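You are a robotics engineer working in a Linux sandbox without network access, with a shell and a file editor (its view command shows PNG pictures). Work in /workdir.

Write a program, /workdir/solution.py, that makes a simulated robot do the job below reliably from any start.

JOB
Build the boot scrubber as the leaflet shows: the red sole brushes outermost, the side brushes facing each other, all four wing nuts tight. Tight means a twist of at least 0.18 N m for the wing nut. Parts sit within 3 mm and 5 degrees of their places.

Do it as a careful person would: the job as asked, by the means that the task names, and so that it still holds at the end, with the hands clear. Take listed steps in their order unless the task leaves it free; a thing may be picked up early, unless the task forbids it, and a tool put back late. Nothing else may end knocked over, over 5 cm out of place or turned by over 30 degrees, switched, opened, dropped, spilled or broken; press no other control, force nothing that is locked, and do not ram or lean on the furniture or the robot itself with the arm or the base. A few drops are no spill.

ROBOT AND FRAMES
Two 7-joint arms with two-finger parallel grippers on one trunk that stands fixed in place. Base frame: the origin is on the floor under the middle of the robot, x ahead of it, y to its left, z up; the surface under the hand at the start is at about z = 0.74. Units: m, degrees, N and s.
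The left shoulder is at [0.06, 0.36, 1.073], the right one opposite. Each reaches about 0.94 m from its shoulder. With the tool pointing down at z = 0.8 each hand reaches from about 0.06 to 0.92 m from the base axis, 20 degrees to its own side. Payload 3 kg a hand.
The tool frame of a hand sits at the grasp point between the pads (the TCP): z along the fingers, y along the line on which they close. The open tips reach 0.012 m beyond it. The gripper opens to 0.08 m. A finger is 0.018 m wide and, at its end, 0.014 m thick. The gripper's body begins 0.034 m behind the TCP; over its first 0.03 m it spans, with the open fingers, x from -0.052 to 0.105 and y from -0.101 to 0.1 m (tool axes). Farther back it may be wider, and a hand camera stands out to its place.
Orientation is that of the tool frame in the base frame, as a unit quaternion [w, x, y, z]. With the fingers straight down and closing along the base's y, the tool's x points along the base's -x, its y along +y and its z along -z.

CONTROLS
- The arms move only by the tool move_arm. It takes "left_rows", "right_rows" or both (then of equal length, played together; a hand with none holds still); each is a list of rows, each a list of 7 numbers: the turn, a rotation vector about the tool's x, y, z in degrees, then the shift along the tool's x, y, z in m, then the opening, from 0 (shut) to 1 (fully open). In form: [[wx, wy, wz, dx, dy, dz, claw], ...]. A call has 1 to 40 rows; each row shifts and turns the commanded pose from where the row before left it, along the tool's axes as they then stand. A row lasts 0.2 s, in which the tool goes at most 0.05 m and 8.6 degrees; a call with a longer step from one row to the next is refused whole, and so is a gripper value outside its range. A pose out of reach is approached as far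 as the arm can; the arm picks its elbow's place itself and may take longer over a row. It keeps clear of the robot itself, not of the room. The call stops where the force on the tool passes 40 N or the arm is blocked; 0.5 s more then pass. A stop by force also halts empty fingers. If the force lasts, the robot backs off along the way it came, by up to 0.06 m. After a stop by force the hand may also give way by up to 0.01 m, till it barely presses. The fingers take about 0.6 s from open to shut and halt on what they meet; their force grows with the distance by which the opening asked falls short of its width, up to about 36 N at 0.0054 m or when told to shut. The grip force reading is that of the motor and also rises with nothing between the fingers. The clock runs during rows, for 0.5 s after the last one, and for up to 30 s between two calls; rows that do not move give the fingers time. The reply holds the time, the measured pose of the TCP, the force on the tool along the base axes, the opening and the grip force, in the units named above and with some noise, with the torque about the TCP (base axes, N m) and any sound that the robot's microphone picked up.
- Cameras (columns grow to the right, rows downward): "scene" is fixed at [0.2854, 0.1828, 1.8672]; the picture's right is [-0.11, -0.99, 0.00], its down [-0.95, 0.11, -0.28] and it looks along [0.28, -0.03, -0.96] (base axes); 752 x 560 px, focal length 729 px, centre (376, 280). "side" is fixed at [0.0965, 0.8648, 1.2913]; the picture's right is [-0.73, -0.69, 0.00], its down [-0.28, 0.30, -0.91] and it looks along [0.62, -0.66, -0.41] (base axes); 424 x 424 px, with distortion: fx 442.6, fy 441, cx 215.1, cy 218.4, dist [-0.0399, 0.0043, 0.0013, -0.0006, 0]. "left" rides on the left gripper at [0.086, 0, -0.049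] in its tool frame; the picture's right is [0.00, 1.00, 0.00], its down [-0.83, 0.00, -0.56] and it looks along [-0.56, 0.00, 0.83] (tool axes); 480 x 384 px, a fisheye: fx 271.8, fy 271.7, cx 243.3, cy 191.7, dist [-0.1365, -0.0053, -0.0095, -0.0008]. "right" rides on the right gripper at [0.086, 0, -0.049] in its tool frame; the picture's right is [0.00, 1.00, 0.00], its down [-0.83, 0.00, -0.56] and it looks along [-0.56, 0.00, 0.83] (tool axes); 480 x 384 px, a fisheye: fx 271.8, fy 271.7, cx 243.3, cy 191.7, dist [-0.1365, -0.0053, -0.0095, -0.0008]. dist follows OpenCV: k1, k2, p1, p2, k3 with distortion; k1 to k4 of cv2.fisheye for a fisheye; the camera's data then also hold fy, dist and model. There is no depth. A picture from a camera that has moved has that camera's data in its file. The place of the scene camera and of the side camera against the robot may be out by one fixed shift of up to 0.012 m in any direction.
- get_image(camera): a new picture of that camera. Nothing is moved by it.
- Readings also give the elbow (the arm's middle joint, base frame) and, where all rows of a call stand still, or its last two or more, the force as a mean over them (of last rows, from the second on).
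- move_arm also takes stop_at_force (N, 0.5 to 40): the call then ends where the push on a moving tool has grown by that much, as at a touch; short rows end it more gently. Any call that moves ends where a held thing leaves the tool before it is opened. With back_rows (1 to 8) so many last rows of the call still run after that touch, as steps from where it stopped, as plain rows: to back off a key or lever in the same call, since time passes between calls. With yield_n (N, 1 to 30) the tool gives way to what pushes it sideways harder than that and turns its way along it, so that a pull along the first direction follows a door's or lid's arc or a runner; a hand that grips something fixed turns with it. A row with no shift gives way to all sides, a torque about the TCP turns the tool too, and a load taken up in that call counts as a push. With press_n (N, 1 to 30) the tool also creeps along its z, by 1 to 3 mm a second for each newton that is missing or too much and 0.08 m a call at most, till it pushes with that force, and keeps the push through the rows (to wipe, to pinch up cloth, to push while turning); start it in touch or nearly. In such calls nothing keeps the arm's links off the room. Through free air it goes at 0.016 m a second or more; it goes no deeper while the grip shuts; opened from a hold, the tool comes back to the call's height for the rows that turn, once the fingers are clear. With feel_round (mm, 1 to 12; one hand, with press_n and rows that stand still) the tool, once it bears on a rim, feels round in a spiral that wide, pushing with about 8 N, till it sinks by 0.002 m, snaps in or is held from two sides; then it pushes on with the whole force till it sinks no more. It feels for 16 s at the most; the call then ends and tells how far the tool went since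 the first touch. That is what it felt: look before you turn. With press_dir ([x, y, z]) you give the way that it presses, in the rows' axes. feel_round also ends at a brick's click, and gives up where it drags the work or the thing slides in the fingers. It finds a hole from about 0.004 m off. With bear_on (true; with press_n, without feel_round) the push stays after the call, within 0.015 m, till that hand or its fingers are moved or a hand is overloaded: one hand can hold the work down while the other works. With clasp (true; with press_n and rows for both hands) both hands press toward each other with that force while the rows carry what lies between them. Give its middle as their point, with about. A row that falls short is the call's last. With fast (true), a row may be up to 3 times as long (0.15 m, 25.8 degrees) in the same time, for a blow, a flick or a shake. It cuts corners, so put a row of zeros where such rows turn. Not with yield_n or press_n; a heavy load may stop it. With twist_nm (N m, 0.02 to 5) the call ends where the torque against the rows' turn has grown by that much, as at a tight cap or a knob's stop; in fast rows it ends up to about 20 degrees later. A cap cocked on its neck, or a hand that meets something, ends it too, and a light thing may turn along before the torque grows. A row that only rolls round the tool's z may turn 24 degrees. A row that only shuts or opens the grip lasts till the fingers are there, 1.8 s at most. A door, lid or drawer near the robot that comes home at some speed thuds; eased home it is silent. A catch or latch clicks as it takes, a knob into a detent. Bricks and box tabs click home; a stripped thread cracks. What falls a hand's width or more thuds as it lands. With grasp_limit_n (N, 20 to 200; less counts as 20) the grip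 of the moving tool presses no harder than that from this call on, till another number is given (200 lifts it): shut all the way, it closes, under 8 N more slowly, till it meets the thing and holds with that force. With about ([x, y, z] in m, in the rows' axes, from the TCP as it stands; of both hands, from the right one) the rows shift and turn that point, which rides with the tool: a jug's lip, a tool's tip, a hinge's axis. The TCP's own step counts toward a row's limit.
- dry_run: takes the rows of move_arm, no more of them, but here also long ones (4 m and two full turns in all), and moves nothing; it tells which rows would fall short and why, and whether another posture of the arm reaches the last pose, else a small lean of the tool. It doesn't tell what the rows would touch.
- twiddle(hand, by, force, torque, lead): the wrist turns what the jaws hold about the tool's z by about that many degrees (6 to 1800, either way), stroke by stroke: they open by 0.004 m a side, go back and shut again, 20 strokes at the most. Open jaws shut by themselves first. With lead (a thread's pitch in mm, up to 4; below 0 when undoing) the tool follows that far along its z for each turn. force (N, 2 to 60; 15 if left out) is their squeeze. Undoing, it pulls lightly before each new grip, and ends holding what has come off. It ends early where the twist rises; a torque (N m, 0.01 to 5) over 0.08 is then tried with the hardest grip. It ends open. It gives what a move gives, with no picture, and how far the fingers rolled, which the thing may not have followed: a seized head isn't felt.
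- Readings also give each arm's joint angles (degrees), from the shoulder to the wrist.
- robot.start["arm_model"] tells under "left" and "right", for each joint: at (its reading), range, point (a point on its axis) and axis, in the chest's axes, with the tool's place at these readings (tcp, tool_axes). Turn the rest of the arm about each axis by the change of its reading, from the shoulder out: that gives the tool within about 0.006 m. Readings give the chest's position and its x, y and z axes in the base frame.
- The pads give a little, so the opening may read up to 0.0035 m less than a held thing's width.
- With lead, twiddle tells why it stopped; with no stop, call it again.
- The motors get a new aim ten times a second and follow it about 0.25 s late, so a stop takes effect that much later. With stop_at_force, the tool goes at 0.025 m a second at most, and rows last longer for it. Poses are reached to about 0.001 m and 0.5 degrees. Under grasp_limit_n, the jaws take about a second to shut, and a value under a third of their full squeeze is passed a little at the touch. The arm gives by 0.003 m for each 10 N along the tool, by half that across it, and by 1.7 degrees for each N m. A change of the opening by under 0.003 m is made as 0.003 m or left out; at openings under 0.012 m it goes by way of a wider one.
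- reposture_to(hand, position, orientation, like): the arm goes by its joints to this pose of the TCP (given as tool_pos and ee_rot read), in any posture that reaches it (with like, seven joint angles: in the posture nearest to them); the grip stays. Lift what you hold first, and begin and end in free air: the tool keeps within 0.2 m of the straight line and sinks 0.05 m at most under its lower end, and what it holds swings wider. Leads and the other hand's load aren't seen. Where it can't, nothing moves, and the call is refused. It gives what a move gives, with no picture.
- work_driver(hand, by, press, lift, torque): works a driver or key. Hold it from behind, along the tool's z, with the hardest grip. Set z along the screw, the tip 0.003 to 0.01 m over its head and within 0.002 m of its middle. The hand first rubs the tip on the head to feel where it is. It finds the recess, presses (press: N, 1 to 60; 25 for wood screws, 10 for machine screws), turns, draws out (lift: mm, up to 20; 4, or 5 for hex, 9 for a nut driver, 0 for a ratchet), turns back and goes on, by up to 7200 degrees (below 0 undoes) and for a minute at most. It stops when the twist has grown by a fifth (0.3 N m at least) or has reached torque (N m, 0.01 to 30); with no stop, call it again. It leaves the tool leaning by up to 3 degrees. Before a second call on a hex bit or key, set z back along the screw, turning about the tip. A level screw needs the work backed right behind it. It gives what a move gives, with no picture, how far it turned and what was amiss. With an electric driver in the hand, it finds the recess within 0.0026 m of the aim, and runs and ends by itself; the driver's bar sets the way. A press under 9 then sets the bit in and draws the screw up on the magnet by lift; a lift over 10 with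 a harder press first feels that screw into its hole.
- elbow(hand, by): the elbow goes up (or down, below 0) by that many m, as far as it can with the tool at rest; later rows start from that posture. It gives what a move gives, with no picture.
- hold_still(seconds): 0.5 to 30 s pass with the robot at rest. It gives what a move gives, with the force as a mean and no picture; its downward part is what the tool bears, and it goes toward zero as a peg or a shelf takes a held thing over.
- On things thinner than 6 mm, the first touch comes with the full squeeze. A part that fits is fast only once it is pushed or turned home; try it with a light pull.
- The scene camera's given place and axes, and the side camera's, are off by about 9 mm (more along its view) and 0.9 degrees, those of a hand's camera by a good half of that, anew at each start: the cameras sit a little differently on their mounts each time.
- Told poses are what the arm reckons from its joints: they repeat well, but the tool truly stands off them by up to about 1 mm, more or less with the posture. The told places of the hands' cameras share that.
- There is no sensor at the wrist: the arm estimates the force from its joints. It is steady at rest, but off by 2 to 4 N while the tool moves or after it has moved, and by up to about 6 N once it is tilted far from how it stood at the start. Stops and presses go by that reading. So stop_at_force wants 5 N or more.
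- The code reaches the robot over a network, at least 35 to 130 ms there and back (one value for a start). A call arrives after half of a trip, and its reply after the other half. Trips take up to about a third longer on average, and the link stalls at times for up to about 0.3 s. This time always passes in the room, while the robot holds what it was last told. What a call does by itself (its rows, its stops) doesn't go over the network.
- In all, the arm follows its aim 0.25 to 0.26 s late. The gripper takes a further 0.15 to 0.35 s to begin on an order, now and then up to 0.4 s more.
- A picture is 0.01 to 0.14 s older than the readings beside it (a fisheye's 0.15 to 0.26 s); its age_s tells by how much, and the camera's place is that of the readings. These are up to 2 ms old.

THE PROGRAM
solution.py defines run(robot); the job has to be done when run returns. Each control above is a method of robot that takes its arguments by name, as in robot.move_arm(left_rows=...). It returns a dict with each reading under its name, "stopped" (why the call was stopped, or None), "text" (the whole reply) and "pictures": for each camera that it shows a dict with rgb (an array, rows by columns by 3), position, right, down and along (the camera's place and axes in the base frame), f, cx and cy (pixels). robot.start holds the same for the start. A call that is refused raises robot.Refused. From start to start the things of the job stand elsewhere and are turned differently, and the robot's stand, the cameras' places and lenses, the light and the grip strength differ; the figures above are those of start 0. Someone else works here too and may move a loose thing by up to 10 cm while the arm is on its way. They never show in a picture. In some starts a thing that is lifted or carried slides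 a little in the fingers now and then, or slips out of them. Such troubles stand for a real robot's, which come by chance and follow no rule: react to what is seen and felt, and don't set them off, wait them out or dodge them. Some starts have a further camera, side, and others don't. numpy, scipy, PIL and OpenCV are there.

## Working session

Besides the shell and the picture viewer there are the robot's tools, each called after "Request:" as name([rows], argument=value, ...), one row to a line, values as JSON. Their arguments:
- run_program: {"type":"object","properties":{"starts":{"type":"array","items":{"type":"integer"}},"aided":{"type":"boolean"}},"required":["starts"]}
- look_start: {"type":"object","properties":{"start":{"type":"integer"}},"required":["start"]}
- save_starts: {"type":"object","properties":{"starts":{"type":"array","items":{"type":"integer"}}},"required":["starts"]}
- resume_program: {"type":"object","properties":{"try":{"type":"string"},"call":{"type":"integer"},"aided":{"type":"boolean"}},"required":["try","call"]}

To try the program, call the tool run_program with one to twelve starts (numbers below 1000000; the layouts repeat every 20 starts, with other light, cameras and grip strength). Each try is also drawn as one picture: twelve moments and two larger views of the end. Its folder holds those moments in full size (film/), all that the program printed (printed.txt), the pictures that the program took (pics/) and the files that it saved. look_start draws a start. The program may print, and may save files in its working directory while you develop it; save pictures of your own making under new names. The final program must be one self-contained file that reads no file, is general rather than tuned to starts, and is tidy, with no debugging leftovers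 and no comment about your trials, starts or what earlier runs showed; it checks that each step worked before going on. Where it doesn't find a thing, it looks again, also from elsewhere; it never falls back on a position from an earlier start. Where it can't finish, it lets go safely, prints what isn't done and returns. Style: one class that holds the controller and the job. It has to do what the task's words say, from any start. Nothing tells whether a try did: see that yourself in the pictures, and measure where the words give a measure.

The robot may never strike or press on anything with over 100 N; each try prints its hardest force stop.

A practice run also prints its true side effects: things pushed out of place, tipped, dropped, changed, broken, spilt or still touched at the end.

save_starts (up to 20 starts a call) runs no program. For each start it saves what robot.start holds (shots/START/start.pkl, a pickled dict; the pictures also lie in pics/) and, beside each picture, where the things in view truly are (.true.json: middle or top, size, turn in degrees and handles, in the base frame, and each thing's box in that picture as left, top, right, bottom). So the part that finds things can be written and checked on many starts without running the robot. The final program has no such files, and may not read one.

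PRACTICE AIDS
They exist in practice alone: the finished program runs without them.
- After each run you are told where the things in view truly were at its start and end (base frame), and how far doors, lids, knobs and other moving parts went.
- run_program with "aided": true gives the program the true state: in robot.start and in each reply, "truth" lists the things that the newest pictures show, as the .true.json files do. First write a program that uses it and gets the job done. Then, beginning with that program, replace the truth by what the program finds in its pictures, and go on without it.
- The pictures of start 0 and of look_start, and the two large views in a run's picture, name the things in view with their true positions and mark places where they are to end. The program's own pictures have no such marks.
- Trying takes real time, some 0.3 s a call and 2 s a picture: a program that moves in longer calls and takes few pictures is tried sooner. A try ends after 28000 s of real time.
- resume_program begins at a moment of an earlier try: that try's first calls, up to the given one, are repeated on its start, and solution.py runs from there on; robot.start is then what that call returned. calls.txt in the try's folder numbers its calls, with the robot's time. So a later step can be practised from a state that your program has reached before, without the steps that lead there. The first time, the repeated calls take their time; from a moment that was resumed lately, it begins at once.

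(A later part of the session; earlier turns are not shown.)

View /workdir/v/m0.png

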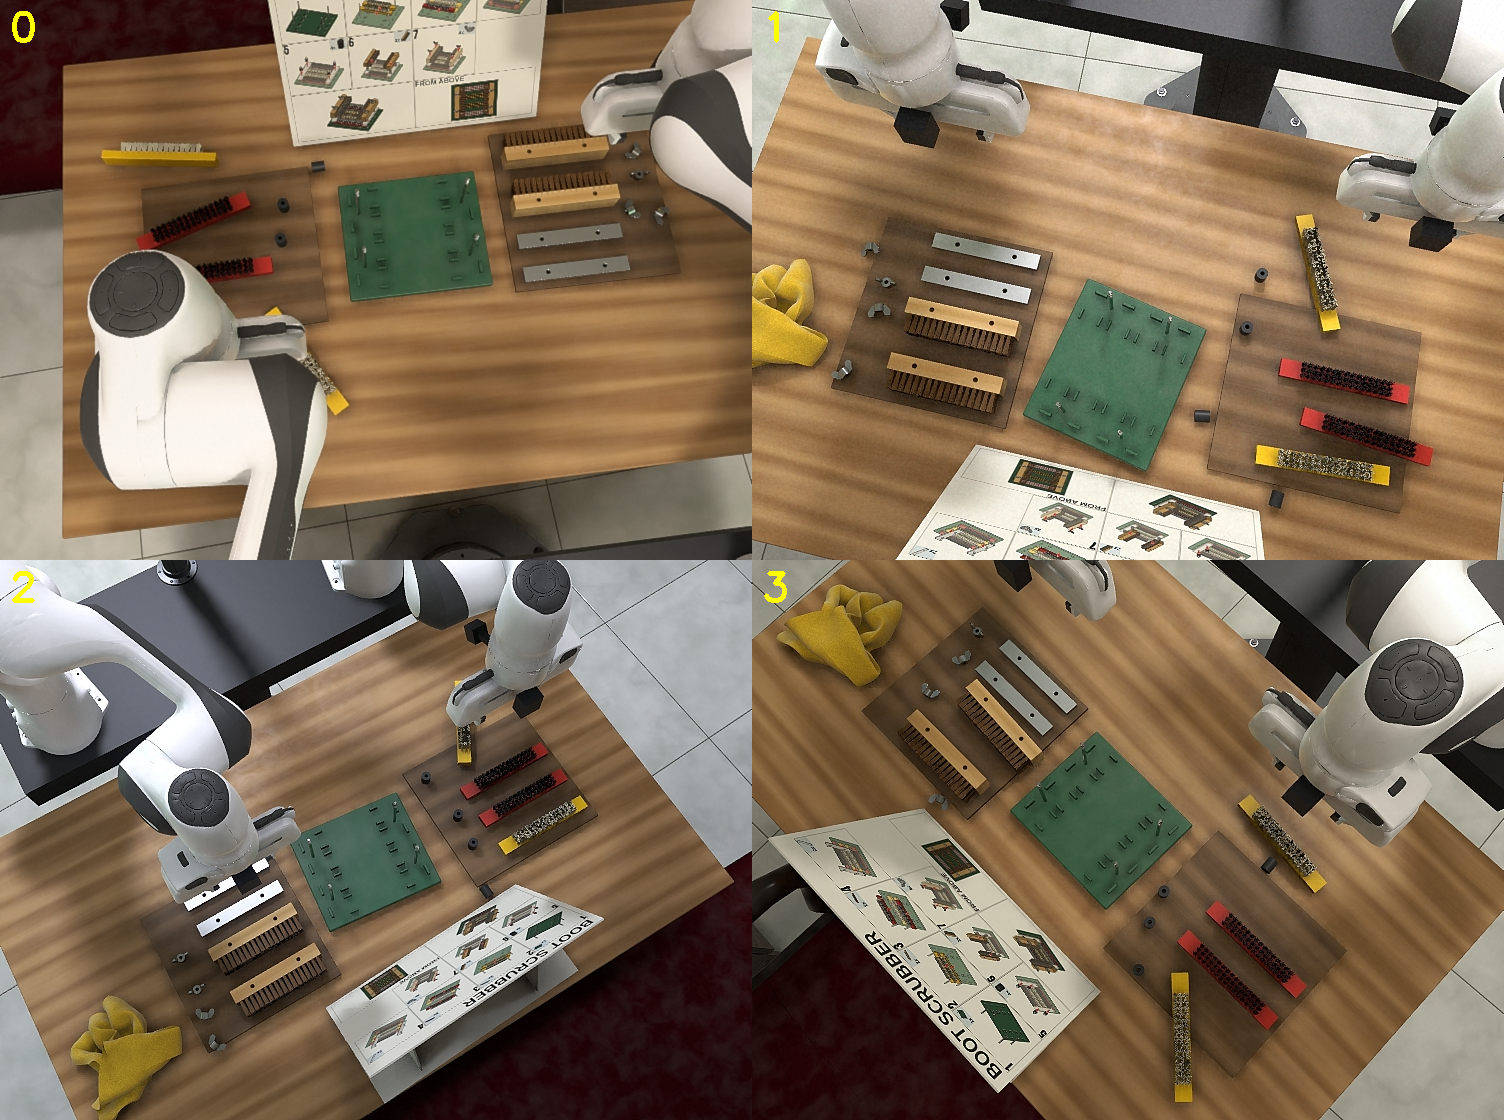

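View /workdir/v/m1.png

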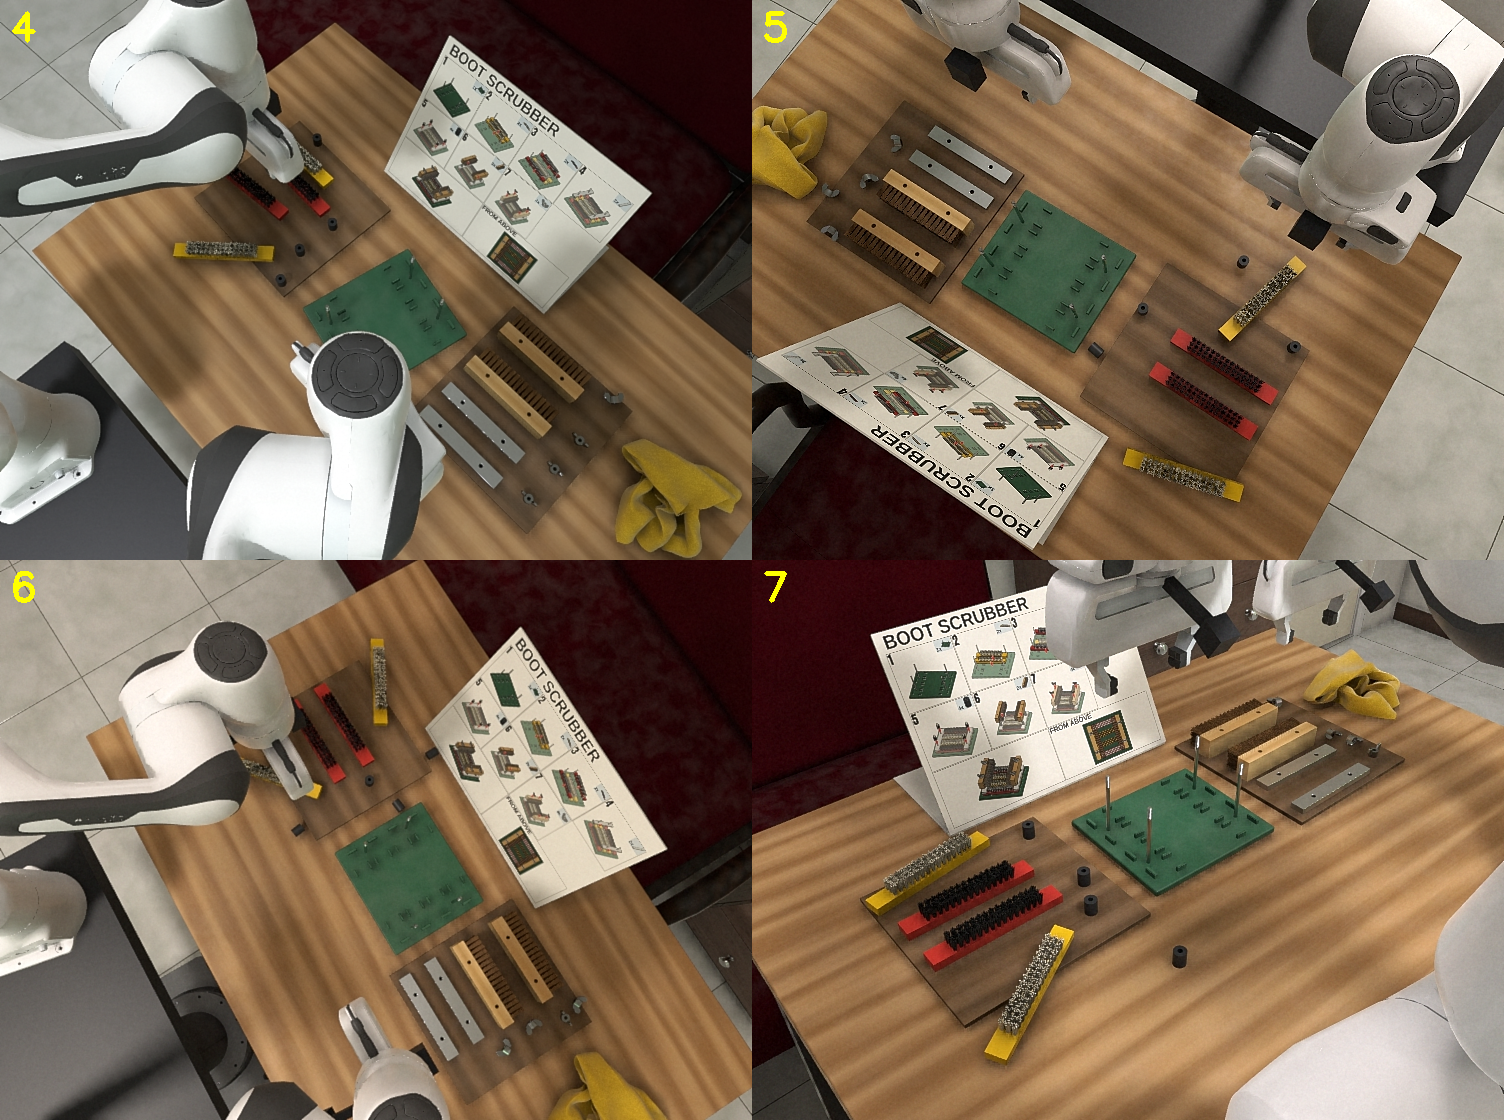

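View /workdir/v/m2.png

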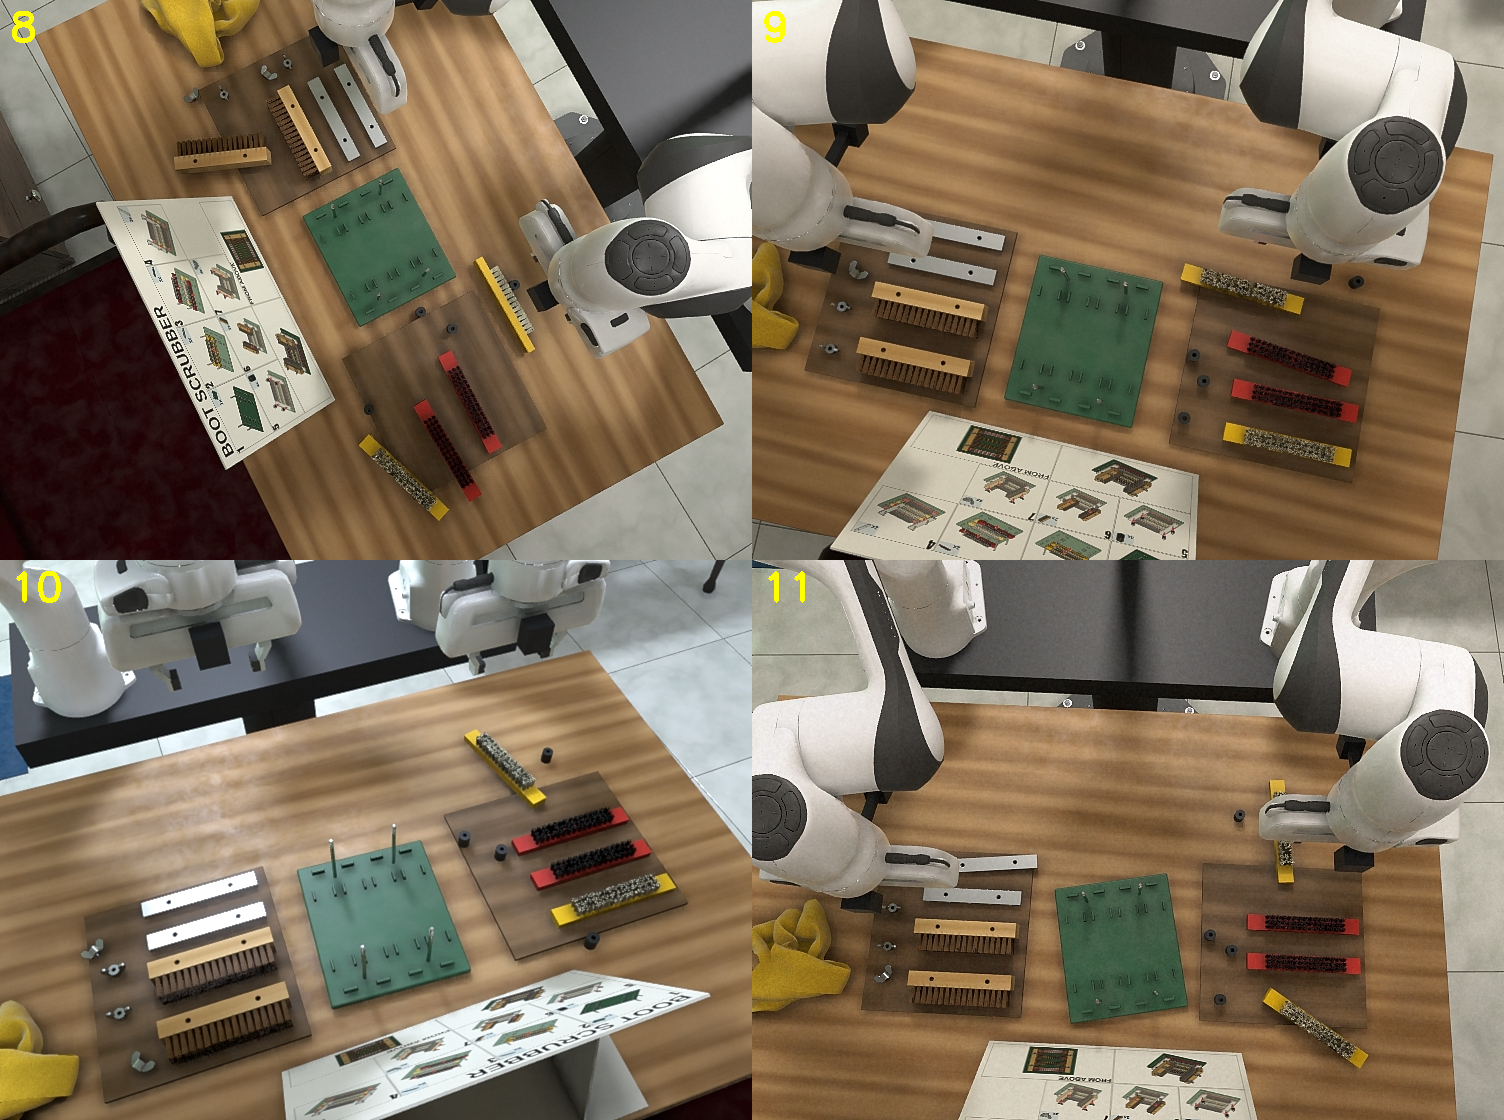

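```bash
cd /workdir; cat > tools/tr.py <<'E'
import json,glob
def truth(i):
    out=[]
    for f in sorted(glob.glob(f'/workdir/shots/{i}/pics/*.true.json')):
        for t in json.load(open(f))['things']:
            if not any(o['name']==t['name'] and o['centre']==t['centre'] for o in out): out.append(t)
    return out
E
python3 -c "
import sys; sys.path.insert(0,'tools')
from tr import truth
import collections
for nm in ['scrubber base','stiff sole brush','soft sole brush','spacer','wing nut','clamp bar','side brush']:
    print('==',nm)
    for i in range(20):
        print(i,' '.join('(%d,%d,%d y%d t%d)'%(*[round(c*1000) for c in t['centre']],t['yaw'],t['tilt']) for t in truth(i) if t['name']==nm))
print(collections.Counter((t['name'],tuple(t['size'])) for i in range(20) for t in truth(i)))
"
```

```text
== scrubber base
0 (675,65,795 y-90 t0)
1 (772,-95,795 y169 t0)
2 (626,10,795 y-96 t0)
3 (681,20,795 y-91 t0)
4 (599,111,795 y167 t0)
5 (630,-48,795 y-89 t0)
6 (684,61,795 y-89 t0)
7 (627,19,795 y-92 t0)
8 (675,-35,795 y-90 t0)
9 (704,57,795 y0 t0)
10 (706,6,795 y177 t0)
11 (664,26,795 y-169 t0)
12 (676,-9,795 y0 t0)
13 (627,6,795 y-94 t0)
14 (696,6,795 y-96 t0)
15 (633,106,795 y-91 t0)
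16 (619,-81,795 y-84 t0)
17 (625,-35,795 y-90 t0)
18 (639,-33,795 y-165 t0)
19 (671,-51,795 y-91 t0)
== stiff sole brush
0 (736,419,765 y-71 t0) (645,393,765 y-88 t0)
1 (785,280,765 y-95 t0) (712,237,765 y-90 t0)
2 (678,337,765 y-90 t0) (612,337,765 y-90 t0)
3 (724,344,765 y-89 t0) (658,344,765 y-89 t0)
4 (676,440,765 y-92 t0) (603,491,765 y-85 t0)
5 (678,287,765 y-90 t0) (612,287,765 y-90 t0)
6 (730,390,765 y-89 t0) (664,389,765 y-89 t0)
7 (678,337,765 y-90 t0) (612,337,765 y-90 t0)
8 (737,343,765 y93 t0) (662,287,765 y-90 t0)
9 (728,387,765 y-90 t0) (667,368,765 y-97 t0)
10 (728,337,765 y-90 t0) (662,337,765 y-90 t0)
11 (678,337,765 y-90 t0) (612,337,765 y-90 t0)
12 (678,337,765 y-90 t0) (612,337,765 y-90 t0)
13 (678,337,765 y-90 t0) (612,337,765 y-90 t0)
14 (663,326,765 y-86 t0) (613,334,765 y-90 t0)
15 (766,406,765 y174 t0) (614,435,765 y-92 t0)
16 (678,237,765 y-90 t0) (612,237,765 y-90 t0)
17 (673,271,765 y-89 t0) (585,327,765 y-89 t0)
18 (694,306,765 y90 t0) (632,294,765 y101 t0)
19 (728,287,765 y-90 t0) (662,287,765 y-90 t0)
== soft sole brush
0 (488,259,761 y-149 t4) (867,469,753 y-98 t93)
1 (552,174,761 y21 t3) (839,224,765 y94 t0)
2 (478,327,762 y149 t4) (744,337,765 y-90 t0)
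3 (501,259,756 y-96 t0) (836,354,764 y46 t6)
4 (479,419,762 y132 t5) (721,482,765 y89 t0)
5 (477,284,762 y166 t4) (794,320,762 y106 t11)
6 (558,365,764 y-51 t7) (839,435,764 y-118 t8)
7 (497,361,763 y-60 t7) (758,349,765 y-81 t0)
8 (516,165,753 y-89 t93) (827,348,765 y110 t0)
9 (577,278,765 y-95 t0) (794,387,765 y-90 t0)
10 (503,295,761 y-168 t3) (794,337,765 y-90 t0)
11 (446,302,761 y4 t3) (782,355,765 y-121 t9)
12 (534,373,765 y-99 t0) (778,337,765 y80 t0)
13 (499,355,764 y124 t7) (752,389,765 y93 t0)
14 (498,313,763 y109 t10) (744,393,765 y-103 t0)
15 (465,447,761 y-47 t4) (714,302,765 y-5 t0)
16 (446,216,761 y7 t3) (792,279,763 y-58 t7)
17 (471,255,762 y45 t5) (739,272,765 y-89 t0)
18 (489,235,761 y-178 t3) (828,283,765 y125 t0)
19 (494,187,756 y-91 t0) (793,332,765 y78 t0)
== spacer
0 (552,415,760 y113 t0) (747,271,760 y-15 t0) (688,280,760 y89 t0) (816,208,749 y-177 t90)
1 (576,91,751 y-129 t0) (666,82,760 y-110 t0) (808,44,749 y-170 t90) (899,170,749 y84 t90)
2 (546,197,760 y-90 t0) (644,208,760 y54 t0) (707,201,760 y-18 t0) (796,175,749 y92 t90)
3 (542,270,749 y94 t90) (747,198,760 y167 t0) (697,179,760 y58 t0) (812,237,760 y92 t0)
4 (517,298,760 y-147 t0) (583,319,760 y-127 t0) (664,316,760 y-159 t0) (772,476,760 y156 t0)
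5 (440,224,751 y89 t0) (604,125,760 y-160 t0) (703,96,749 y-9 t90) (523,368,760 y-24 t0)
6 (545,251,749 y-82 t90) (715,263,760 y130 t0) (741,193,749 y6 t90) (854,251,749 y-89 t90)
7 (429,191,751 y29 t0) (612,197,760 y-90 t0) (562,224,760 y63 t0) (744,197,760 y-90 t0)
8 (491,142,751 y90 t0) (629,159,760 y-180 t0) (664,106,751 y-123 t0) (827,216,760 y-49 t0)
9 (528,452,751 y-32 t0) (693,225,760 y-10 t0) (728,247,760 y-90 t0) (788,229,760 y152 t0)
10 (502,378,751 y155 t0) (665,216,760 y-18 t0) (623,173,760 y101 t0) (840,278,751 y-8 t0)
11 (421,228,751 y55 t0) (638,178,760 y44 t0) (662,215,760 y-97 t0) (744,197,760 y-90 t0)
12 (450,218,751 y-121 t0) (608,154,751 y-123 t0) (574,185,760 y79 t0) (762,187,760 y-70 t0)
13 (554,242,760 y-7 t0) (570,156,751 y-32 t0) (696,170,760 y-165 t0) (766,190,760 y-146 t0)
14 (548,194,760 y-90 t0) (585,175,760 y-163 t0) (617,149,749 y-7 t90) (727,232,760 y52 t0)
15 (532,306,760 y-7 t0) (650,246,749 y178 t90) (575,381,760 y-91 t0) (791,356,749 y90 t90)
16 (448,275,751 y-152 t0) (645,99,760 y-48 t0) (703,105,760 y129 t0) (758,75,760 y115 t0)
17 (556,153,760 y173 t0) (685,106,760 y111 t0) (600,126,760 y-63 t0) (795,266,749 y-81 t90)
18 (508,192,751 y-82 t0) (611,163,760 y-59 t0) (697,123,760 y97 t0) (816,131,760 y7 t0)
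19 (612,281,760 y-67 t0) (630,156,760 y59 t0) (650,96,749 y3 t90) (794,147,760 y-90 t0)
== wing nut
0 (659,-341,756 y-40 t90) (674,-295,756 y18 t90) (733,-320,758 y-90 t0)
1 (669,-516,747 y110 t90) (717,-470,758 y-90 t0) (762,-468,756 y110 t90)
2 (785,-384,756 y-158 t90) (617,-370,758 y-90 t0) (683,-370,758 y-90 t0)
3 (601,-370,758 y-90 t0) (654,-351,756 y-18 t90) (735,-345,756 y-76 t90)
4 (551,-270,758 y-90 t0) (617,-270,758 y-90 t0) (683,-270,758 y-90 t0)
5 (724,-451,756 y-84 t90) (588,-409,756 y42 t90) (671,-406,756 y153 t90)
6 (834,-303,756 y26 t90) (671,-299,756 y-153 t90) (738,-293,756 y5 t90)
7 (553,-371,758 y-89 t0) (632,-362,756 y-96 t90) (596,-374,756 y-97 t90)
8 (854,-450,747 y8 t90) (667,-420,758 y-90 t0) (709,-419,756 y-65 t90)
9 (601,-320,758 y-90 t0) (675,-313,756 y-121 t90) (733,-320,758 y-90 t0)
10 (626,-394,756 y-59 t90) (667,-370,758 y-90 t0) (733,-370,758 y-90 t0)
11 (551,-370,758 y-90 t0) (617,-370,758 y-90 t0) (683,-370,758 y-90 t0)
12 (551,-370,758 y-90 t0) (606,-362,756 y71 t90) (694,-355,756 y175 t90)
13 (798,-151,747 y-95 t90) (617,-370,758 y-90 t0) (683,-370,758 y-90 t0)
14 (549,-402,756 y-177 t90) (639,-348,756 y50 t90) (683,-370,758 y-90 t0)
15 (726,-266,756 y102 t90) (585,-255,756 y-73 t90) (654,-253,756 y55 t90)
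16 (556,-515,748 y-31 t137) (629,-461,756 y-88 t90) (683,-470,758 y-90 t0)
17 (584,-445,756 y144 t90) (634,-423,756 y157 t90) (690,-405,756 y110 t90)
18 (625,-439,756 y110 t90) (667,-420,758 y-90 t0) (724,-401,756 y-35 t90)
19 (601,-420,758 y-90 t0) (638,-409,756 y37 t90) (760,-409,756 y-137 t90)
== clamp bar
0 (584,-185,754 y0 t0) (640,-185,754 y0 t0)
1 (634,-335,754 y0 t0) (690,-335,754 y0 t0)
2 (534,-235,754 y0 t0) (590,-235,754 y0 t0)
3 (584,-235,754 y0 t0) (640,-235,754 y0 t0)
4 (534,-135,754 y0 t0) (590,-135,754 y0 t0)
5 (534,-285,754 y0 t0) (590,-285,754 y0 t0)
6 (580,-179,754 y1 t0) (636,-179,754 y1 t0)
7 (534,-236,754 y1 t0) (607,-241,754 y-1 t0)
8 (584,-285,754 y0 t0) (640,-285,754 y0 t0)
9 (584,-185,754 y0 t0) (640,-185,754 y0 t0)
10 (584,-235,754 y0 t0) (640,-235,754 y0 t0)
11 (532,-212,754 y-174 t0) (590,-235,754 y0 t0)
12 (514,-191,754 y-176 t0) (590,-235,754 y0 t0)
13 (534,-235,754 y0 t0) (590,-235,754 y0 t0)
14 (527,-229,754 y175 t0) (590,-235,754 y0 t0)
15 (528,-131,754 y0 t0) (584,-131,754 y0 t0)
16 (534,-335,754 y0 t0) (590,-335,754 y0 t0)
17 (534,-285,754 y0 t0) (590,-285,754 y0 t0)
18 (584,-285,754 y0 t0) (640,-285,754 y0 t0)
19 (584,-285,754 y0 t0) (640,-285,754 y0 t0)
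== side brush
0 (712,-185,767 y0 t0) (798,-185,767 y0 t0)
1 (762,-335,767 y0 t0) (848,-335,767 y0 t0)
2 (662,-235,767 y0 t0) (748,-235,767 y0 t0)
3 (697,-208,767 y-3 t0) (798,-235,767 y0 t0)
4 (662,-135,767 y0 t0) (748,-135,767 y0 t0)
5 (662,-285,767 y0 t0) (748,-285,767 y0 t0)
6 (708,-178,767 y1 t0) (794,-176,767 y1 t0)
7 (662,-235,767 y1 t0) (748,-234,767 y1 t0)
8 (712,-285,767 y0 t0) (851,-317,766 y-112 t5)
9 (712,-185,767 y0 t0) (798,-185,767 y0 t0)
10 (712,-235,767 y0 t0) (798,-235,767 y0 t0)
11 (662,-235,767 y0 t0) (748,-235,767 y0 t0)
12 (662,-235,767 y0 t0) (748,-235,767 y0 t0)
13 (662,-235,767 y0 t0) (748,-235,767 y0 t0)
14 (662,-235,767 y0 t0) (748,-235,767 y0 t0)
15 (655,-131,767 y0 t0) (741,-131,767 y0 t0)
16 (662,-335,767 y0 t0) (748,-335,767 y0 t0)
17 (662,-285,767 y0 t0) (734,-284,767 y-3 t0)
18 (712,-285,767 y0 t0) (798,-285,767 y0 t0)
19 (712,-285,767 y0 t0) (798,-285,767 y0 t0)
Counter({('spacer', (0.018, 0.017, 0.022)): 80, ('wing nut', (0.034, 0.014, 0.019)): 60, ('stiff sole brush', (0.19, 0.026, 0.032)): 40, ('soft sole brush', (0.19, 0.026, 0.032)): 40, ('clamp bar', (0.024, 0.17, 0.01)): 40, ('side brush', (0.052, 0.17, 0.036)): 40, ('scrubber base', (0.23, 0.2, 0.11)): 20})
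```

```bash
cd /workdir; python3 -c "
import pickle, cv2, numpy as np
s=pickle.load(open(f'shots/7/start.pkl','rb'))
im=s['pictures']['scene']['rgb'][:,:,::-1]
cv2.imwrite('v/a.png',cv2.resize(im[0:340,100:540],None,fx=3.2,fy=3.2,interpolation=cv2.INTER_CUBIC))
"
```

```text
(no output)
```

View /workdir/v/a.png

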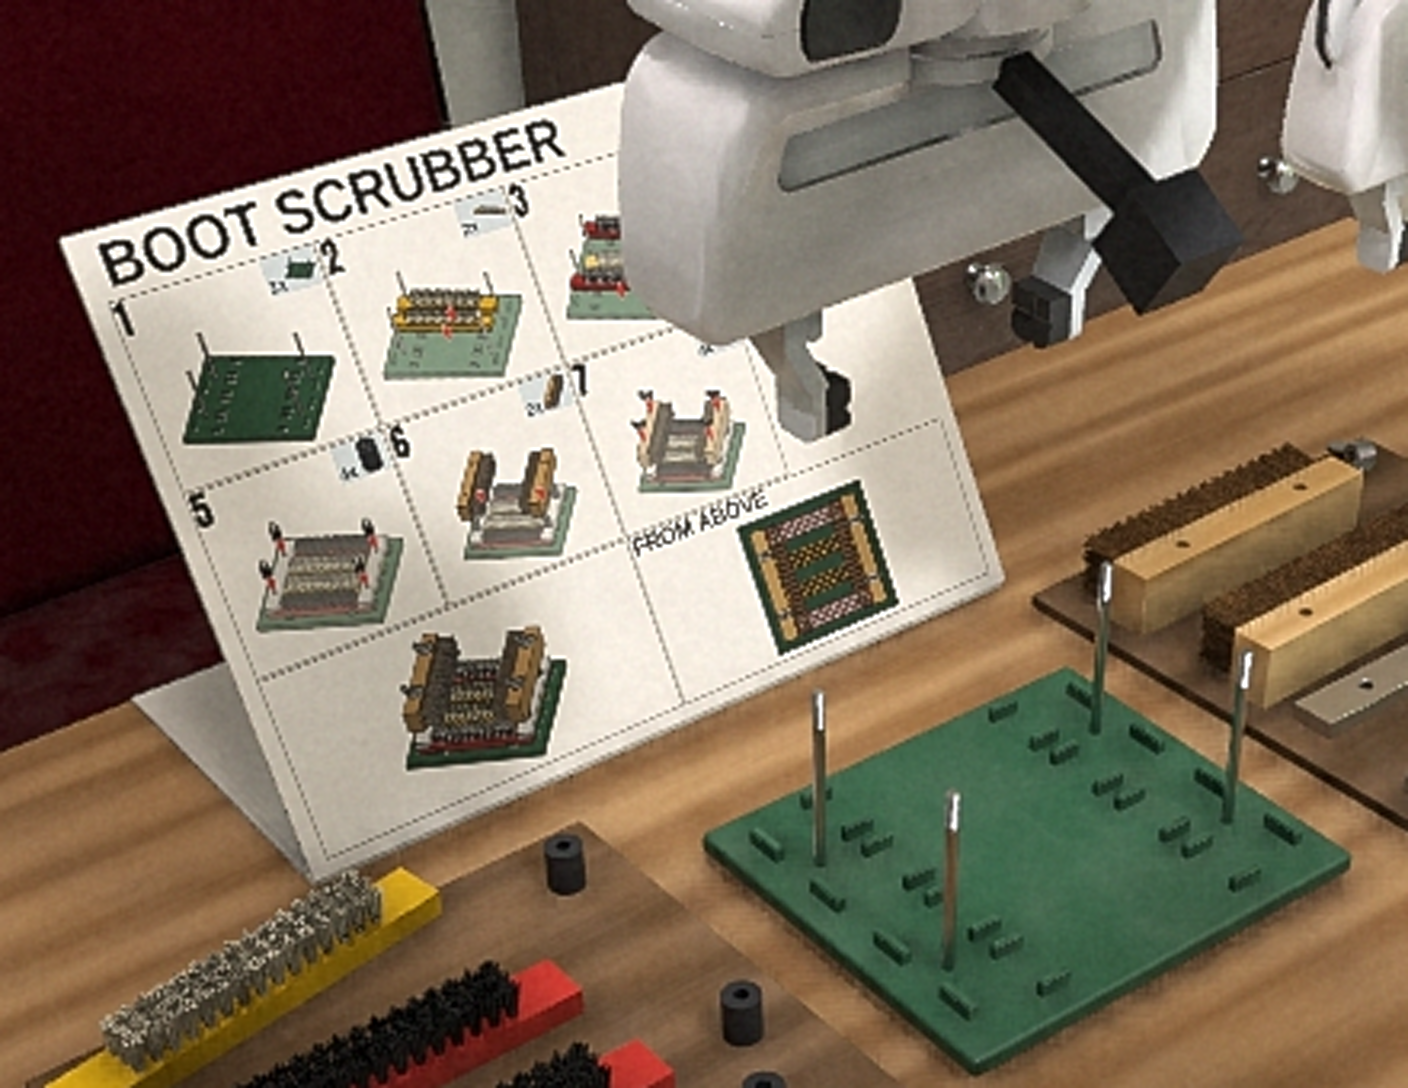

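```bash
cd /workdir; cat > solution.py <<'E'
import numpy as np, time, os, pickle, sys
from scipy.spatial.transform import Rotation as Rot

def qR(q): return Rot.from_quat([q[1],q[2],q[3],q[0]]).as_matrix()
DOWN=np.diag([-1.,1,-1])
def Rz(a): return Rot.from_euler('z',a,degrees=True).as_matrix()
def Ry(a): return Rot.from_euler('y',a,degrees=True).as_matrix()
def Rx(a): return Rot.from_euler('x',a,degrees=True).as_matrix()
class C:
    def __init__(s,robot):
        s.r=robot; s.last=robot.start; s.log=[]
    def pose(s,h): return np.array(s.last[h+'_tool_pos']),qR(s.last[h+'_ee_rot'])
    def go(s,h,p,R,claw=1,**k):
        p0,R0=s.pose(h); p=np.array(p)
        rv=Rot.from_matrix(R0.T@R).as_rotvec(degrees=True)
        n=int(max(np.linalg.norm(p-p0)/0.045,np.linalg.norm(rv)/8,0))+1
        rows=[];Rc=R0
        for i in range(n):
            rows.append(list(rv/n)+list(Rc.T@(p-p0)/n)+[claw])
            Rc=Rc@Rot.from_rotvec(rv/n,degrees=True).as_matrix()
        t=time.time()
        s.last=s.r.move_arm(**{h+'_rows':[[float(x) for x in r] for r in rows]},**k)
        p1,R1=s.pose(h)
        print('go',h,n,'err',np.round((p1-p)*1000,1),np.round(Rot.from_matrix(R1@R.T).as_rotvec(degrees=True),2),s.last['stopped'],list(s.last.get('pictures',{})),'t',round(time.time()-t,2),s.last['clock'])
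    def pic(s,c):
        t=time.time()
        r=s.r.get_image(camera=c)
        print('pic',c,round(time.time()-t,2),r.get('clock'))
        s.log.append({k:v for k,v in r.items()})
        return r
def run(robot):
    print(os.getcwd(), os.listdir('.'), os.path.exists('/workdir/tools'), os.cpu_count(), sys.version)
    print([a for a in dir(robot) if not a.startswith('_')])
    c=C(robot)
    c.go('right',[0.5,-0.35,1.05],DOWN)
    print(c.last['text']); print(c.last.keys())
    c.go('left',[0.72,0.07,1.0],Ry(-15)@DOWN)
    r=c.pic('left'); print(r.keys()); print(r['text'])
    c.go('left',[0.82,0.12,0.95],Ry(-35)@DOWN); c.pic('left')
    c.go('left',[0.82,0.0,0.95],Ry(-35)@DOWN); c.pic('left')
    c.go('left',[0.62,0.065,0.90],DOWN); c.pic('left')
    c.go('left',[0.66,0.065,0.92],Ry(30)@DOWN); c.pic('left')
    c.go('left',[0.68,0.30,0.90],DOWN); c.pic('left')
    c.go('left',[0.70,0.28,0.81],DOWN); c.pic('left')
    c.go('left',[0.60,0.35,0.95],DOWN); c.pic('left')
    c.go('right',[0.68,-0.30,0.90],DOWN); c.pic('right')
    c.go('right',[0.68,-0.32,0.80],DOWN); c.pic('right')
    c.go('right',[0.68,-0.32,0.80],DOWN,0); c.pic('right')
    c.go('right',[0.78,-0.32,0.80],DOWN); c.pic('right')
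    c.go('right',[0.70,-0.185,0.85],DOWN); c.pic('right')
    c.pic('scene')
    pickle.dump(c.log,open('log.pkl','wb'))
E
```

```text
(no output)
```

Request:
run_program(starts=[0], aided=true)

```text
start 0: the program ran to its end; ended at 23 s after 28 calls; force stops 0; side effects: none; picture: runs/002_start0/film.png
truly, at the start (base frame, m): scrubber base middle [0.675, 0.065, 0.795], turned -90.0 degrees; stiff sole brush middle [0.736, 0.419, 0.765], turned -71.0 degrees; soft sole brush middle [0.488, 0.259, 0.761], turned -149.0 degrees; soft sole brush middle [0.867, 0.469, 0.753], turned -98.0 degrees; stiff sole brush middle [0.645, 0.393, 0.765], turned -88.0 degrees; clamp bar middle [0.584, -0.185, 0.754], turned 0.0 degrees; side brush middle [0.712, -0.185, 0.767], turned 0.0 degrees; clamp bar middle [0.64, -0.185, 0.754], turned 0.0 degrees; side brush middle [0.798, -0.185, 0.767], turned 0.0 degrees; spacer middle [0.552, 0.415, 0.76], turned 113.0 degrees; spacer middle [0.747, 0.271, 0.76], turned -15.0 degrees; spacer middle [0.688, 0.28, 0.76], turned 89.0 degrees; spacer middle [0.816, 0.208, 0.749], turned -177.0 degrees; wing nut middle [0.659, -0.341, 0.756], turned -40.0 degrees; wing nut middle [0.674, -0.295, 0.756], turned 18.0 degrees; wing nut middle [0.733, -0.32, 0.758], turned -90.0 degrees
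truly, at the end (base frame, m): scrubber base middle [0.675, 0.065, 0.795], turned -90.0 degrees; stiff sole brush middle [0.736, 0.419, 0.765], turned -71.0 degrees; soft sole brush middle [0.488, 0.259, 0.761], turned -149.0 degrees; soft sole brush middle [0.867, 0.469, 0.753], turned -98.0 degrees; stiff sole brush middle [0.645, 0.393, 0.765], turned -88.0 degrees; clamp bar middle [0.584, -0.185, 0.754], turned 0.0 degrees; side brush middle [0.712, -0.185, 0.767], turned 0.0 degrees; clamp bar middle [0.64, -0.185, 0.754], turned 0.0 degrees; side brush middle [0.798, -0.185, 0.767], turned 0.0 degrees; spacer middle [0.552, 0.415, 0.76], turned 113.0 degrees; spacer middle [0.747, 0.271, 0.76], turned -15.0 degrees; spacer middle [0.688, 0.28, 0.76], turned 89.0 degrees; spacer middle [0.816, 0.208, 0.749], turned -177.0 degrees; wing nut middle [0.659, -0.341, 0.756], turned -40.0 degrees; wing nut middle [0.674, -0.295, 0.756], turned 18.0 degrees; wing nut middle [0.733, -0.32, 0.758], turned -90.0 degrees
23  0.11] None [] t 1.61 1.6
clock: 1.6
left_tool_pos: [0.4375, 0.3288, 1.0823]
left_ee_rot: [-0.001, -0.001, 1.0, 0.0]
left_contact_force: [1.1, -0.5, -0.8]
left_ft_torque: [0.07, 0.24, -0.11]
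left_width: 0.0799
left_grasp_force: 0.0
left_joint angles: [2.8, -30.5, 1.8, 147.0, 1.0, 63.6, 3.9]
left_elbow: [-0.0298, 0.362, 1.387]
right_tool_pos: [0.4995, -0.3501, 1.0497]
right_ee_rot: [0.002, -0.001, 1.0, 0.002]
right_contact_force: [0.8, 0.3, -0.4]
right_ft_torque: [-0.01, 0.09, 0.05]
right_width: 0.0799
right_grasp_force: 0.0
right_joint angles: [3.8, -17.3, -2.5, 140.7, -0.6, 56.4, 1.7]
right_elbow: [0.0451, -0.365, 1.3989]
right joints allow a turn about the tool's z of: [120.0, -220.0]
chest position: [0.0001, 0.0001, 1.073]
chest axes: [[1.0, -0.0001, -0.0001], [0.0001, 1.0, -0.0002], [0.0001, 0.0002, 1.0]]
dict_keys(['stopped', 'text', 'clock', 'left_tool_pos', 'left_ee_rot', 'left_contact_force', 'left_ft_torque', 'left_width', 'left_grasp_force', 'left_joint angles', 'left_elbow', 'right_tool_pos', 'right_ee_rot', 'right_contact_force', 'right_ft_torque', 'right_width', 'right_grasp_force', 'right_joint angles', 'right_elbow', "right joints allow a turn about the tool's z of", 'chest position', 'chest axes', 'truth', 'pictures'])
go left 9 err [-0.4  0.1  1.1] [ 0.37  0.18 -0.18] None [] t 2.41 3.9
pic left 1.05 None
dict_keys(['stopped', 'text', 'taken', 'truth', 'pictures'])
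taken
go left 3 err [-0.5  0.2 -0.8] [-0.43 -0.06  0.22] None [] t 1.83 5.3
pic left 1.35 None
go left 3 err [ 0.1 -1.5 -0.4] [ 0.03 -0.17 -0.11] None [] t 1.0 6.7
pic left 0.82 None
go left 5 err [0.2 1.1 0.4] [-0.23 -0.46 -0.11] None [] t 1.04 8.3
pic left 0.85 None
go left 4 err [ 0.4 -0.1 -0.3] [0.14 0.13 0.08] None [] t 1.01 9.8
pic left 1.05 None
go left 6 err [-0.8  0.   0.4] [0.11 0.34 0.11] None [] t 1.3 11.7
pic left 1.12 None
go left 3 err [ 1.  -0.3  0.2] [0.34 0.11 0.23] None [] t 1.59 13.0
pic left 0.89 None
go left 5 err [-0.5  1.8 -2.3] [-0.23 -0.23 -0.46] None [] t 1.55 14.6
pic left 0.89 None
go right 6 err [-0.3 -0.4  0.4] [-0.23  0.23  0.  ] None [] t 1.26 16.4
pic right 0.87 None
go right 3 err [0.8 0.4 0.8] [-0.11  0.    0.  ] None [] t 1.02 17.7
pic right 1.04 None
go right 1 err [-0.5 -0.5 -1.1] [ 0.34 -0.46  0.  ] None [] t 0.96 19.1
pic right 0.88 None
go right 3 err [ 0.2 -0.2  0.7] [0.   0.34 0.11] None [] t 1.12 20.4
pic right 0.85 None
go right 4 err [ 0.6  0.2 -0.9] [ 0.   -0.11 -0.11] None [] t 1.59 22.6
pic right 0.84 None
pic scene 0.84 None
```

```bash
cd /workdir; ls runs/002_start0 runs/002_start0/pics; head -c 900 runs/002_start0/printed.txt; echo; head -5 runs/002_start0/calls.txt | cut -c1-300; cat runs/002_start0/pics/*left.json | head -c 700; python3 -c "
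import pickle,cv2,numpy as np
L=pickle.load(open('runs/002_start0/log.pkl','rb'))
ims=[list(r['pictures'].values())[0]['rgb'][:,:,::-1] for r in L]
up=lambda im:cv2.resize(im,None,fx=2,fy=2,interpolation=cv2.INTER_CUBIC)
cv2.imwrite('v/a.png',np.hstack([up(ims[1][::-1,::-1]),up(ims[2][::-1,::-1])]))
cv2.imwrite('v/b.png',np.vstack([np.hstack(ims[3:6]),np.hstack(ims[6:9]),np.hstack(ims[9:12])]))
print(L[3]['truth'])
" | cut -c1-1500
```

```text
runs/002_start0:
calls.txt
film
film.png
log.pkl
pics
printed.txt
solution.py

runs/002_start0/pics:
000_left.json
000_left.png
000_right.json
000_right.png
000_scene.json
000_scene.png
000_side.json
000_side.png
003_left.json
003_left.png
006_left.json
006_left.png
008_left.json
008_left.png
010_left.json
010_left.png
012_left.json
012_left.png
015_left.json
015_left.png
017_left.json
017_left.png
019_left.json
019_left.png
021_right.json
021_right.png
024_right.json
024_right.png
026_right.json
026_right.png
028_right.json
028_right.png
030_right.json
030_right.png
031_scene.json
031_scene.png
/workdir/runs/002_start0 ['.link', 'solution.py', 'printed.txt', 'pics'] True 2 3.13.15 (main, Aug  5 2026, 12:25:43) [GCC 15.3.0]
['Refused', 'start']
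go right 5 err [-0.5 -0.1 -0.3] [ 0.23 -0.23  0.11] None [] t 1.61 1.6
clock: 1.6
left_tool_pos: [0.4375, 0.3288, 1.0823]
left_ee_rot: [-0.001, -0.001, 1.0, 0.0]
left_contact_force: [1.1, -0.5, -0.8]
left_ft_torque: [0.07, 0.24, -0.11]
left_width: 0.0799
left_grasp_force: 0.0
left_joint angles: [2.8, -30.5, 1.8, 147.0, 1.0, 63.6, 3.9]
left_elbow: [-0.0298, 0.362, 1.387]
right_tool_pos: [0.4995, -0.3501, 1.0497]
right_ee_rot: [0.002, -0.001, 1.0, 0.002]
right_contact_force: [0.8, 0.3, -0.4]
right_ft_torque: [-0.01, 0.09, 0.05]
right_width: 0.0799
right_grasp_force: 0.0
right_joint angles: [3.8, -17.3, -2.5, 140.7, -0.6, 56.4, 1.7]
right_elbow: [0.0451, -0.365, 1.3989]
right joints allow a turn about the tool's z of: [120.0, -220.0]
chest p
1 1.6 s move_arm
2 3.9 s move_arm
3 4.0 s get_image
4 5.3 s move_arm
5 5.4 s get_image
{"position": [0.3517, 0.3278, 1.1314], "right": [-0.0004, 1.0, 0.0006], "down": [0.8274, -0.0, 0.5617], "along": [0.5617, 0.0007, -0.8274], "f": 271.8, "cx": 243.3, "cy": 191.7, "fy": 271.7, "dist": [-0.1365, -0.0053, -0.0095, -0.0008], "model": "fisheye", "age_s": 0.225}{"position": [0.6241, 0.0693, 1.0256], "right": [0.0048, 1.0, 0.0065], "down": [0.6549, -0.0081, 0.7557], "along": [0.7557, 0.0007, -0.655], "f": 271.8, "cx": 243.3, "cy": 191.7, "fy": 271.7, "dist": [-0.1365, -0.0053, -0.0095, -0.0008], "model": "fisheye", "age_s": 0.241}{"position": [0.7216, 0.1191, 0.9395], "right": [-0.0039, 1.0, -0.0084], "down": [0.3525, 0.0092, 0.9358], "along": [0.9358, 0.0007, -0.3525], "f": 271.8, [{'name': 'scrubber base', 'centre': [0.675, 0.065, 0.795], 'size': [0.23, 0.2, 0.11], 'yaw': -90.0, 'tilt': 0, 'foot_top_z': [0.74, 0.85]}, {'name': 'stiff sole brush', 'centre': [0.736, 0.419, 0.765], 'size': [0.19, 0.026, 0.032], 'yaw': -71.0, 'tilt': 0, 'foot_top_z':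 [0.749, 0.78]}, {'name': 'soft sole brush', 'centre': [0.488, 0.259, 0.761], 'size': [0.19, 0.026, 0.032], 'yaw': -149.0, 'tilt': 4, 'foot_top_z': [0.74, 0.782]}, {'name': 'soft sole brush', 'centre': [0.867, 0.469, 0.753], 'size': [0.19, 0.026, 0.032], 'yaw': -98.0, 'tilt': 93, 'foot_top_z': [0.739, 0.767]}, {'name': 'stiff sole brush', 'centre': [0.645, 0.393, 0.765], 'size': [0.19, 0.026, 0.032], 'yaw': -88.0, 'tilt': 0, 'foot_top_z': [0.749, 0.78]}, {'name': 'clamp bar', 'centre': [0.584, -0.185, 0.754], 'size': [0.024, 0.17, 0.01], 'yaw': 0.0, 'tilt': 0, 'foot_top_z': [0.749, 0.759]}, {'name': 'side brush', 'centre': [0.712, -0.185, 0.767], 'size': [0.052, 0.17, 0.036], 'yaw': 0.0, 'tilt': 0, 'foot_top_z': [0.749, 0.785]}, {'name': 'clamp bar', 'centre': [0.64, -0.185, 0.754], 'size': [0.024, 0.17, 0.01], 'yaw': 0.0, 'tilt': 0, 'foot_top_z': [0.749, 0.759]}, {'name': 'side brush', 'centre': [0.798, -0.185, 0.767], 'size': [0.052, 0.17, 0.036], 'yaw': 0.0, 'tilt': 0, 'foot_top_z': [0.749, 0.785]}, {'name': 'spacer', 'centre': [0.552, 0.415, 0.76], 'size': [0.018, 0.017, 0.022], 'yaw': 113.0, 'tilt': 0, 'foot_top_z': [0.749, 0.771]}, {'name': 'spacer', 'centre': [0.747, 0.271, 0.76], 'size': [0.018, 0.017,
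```

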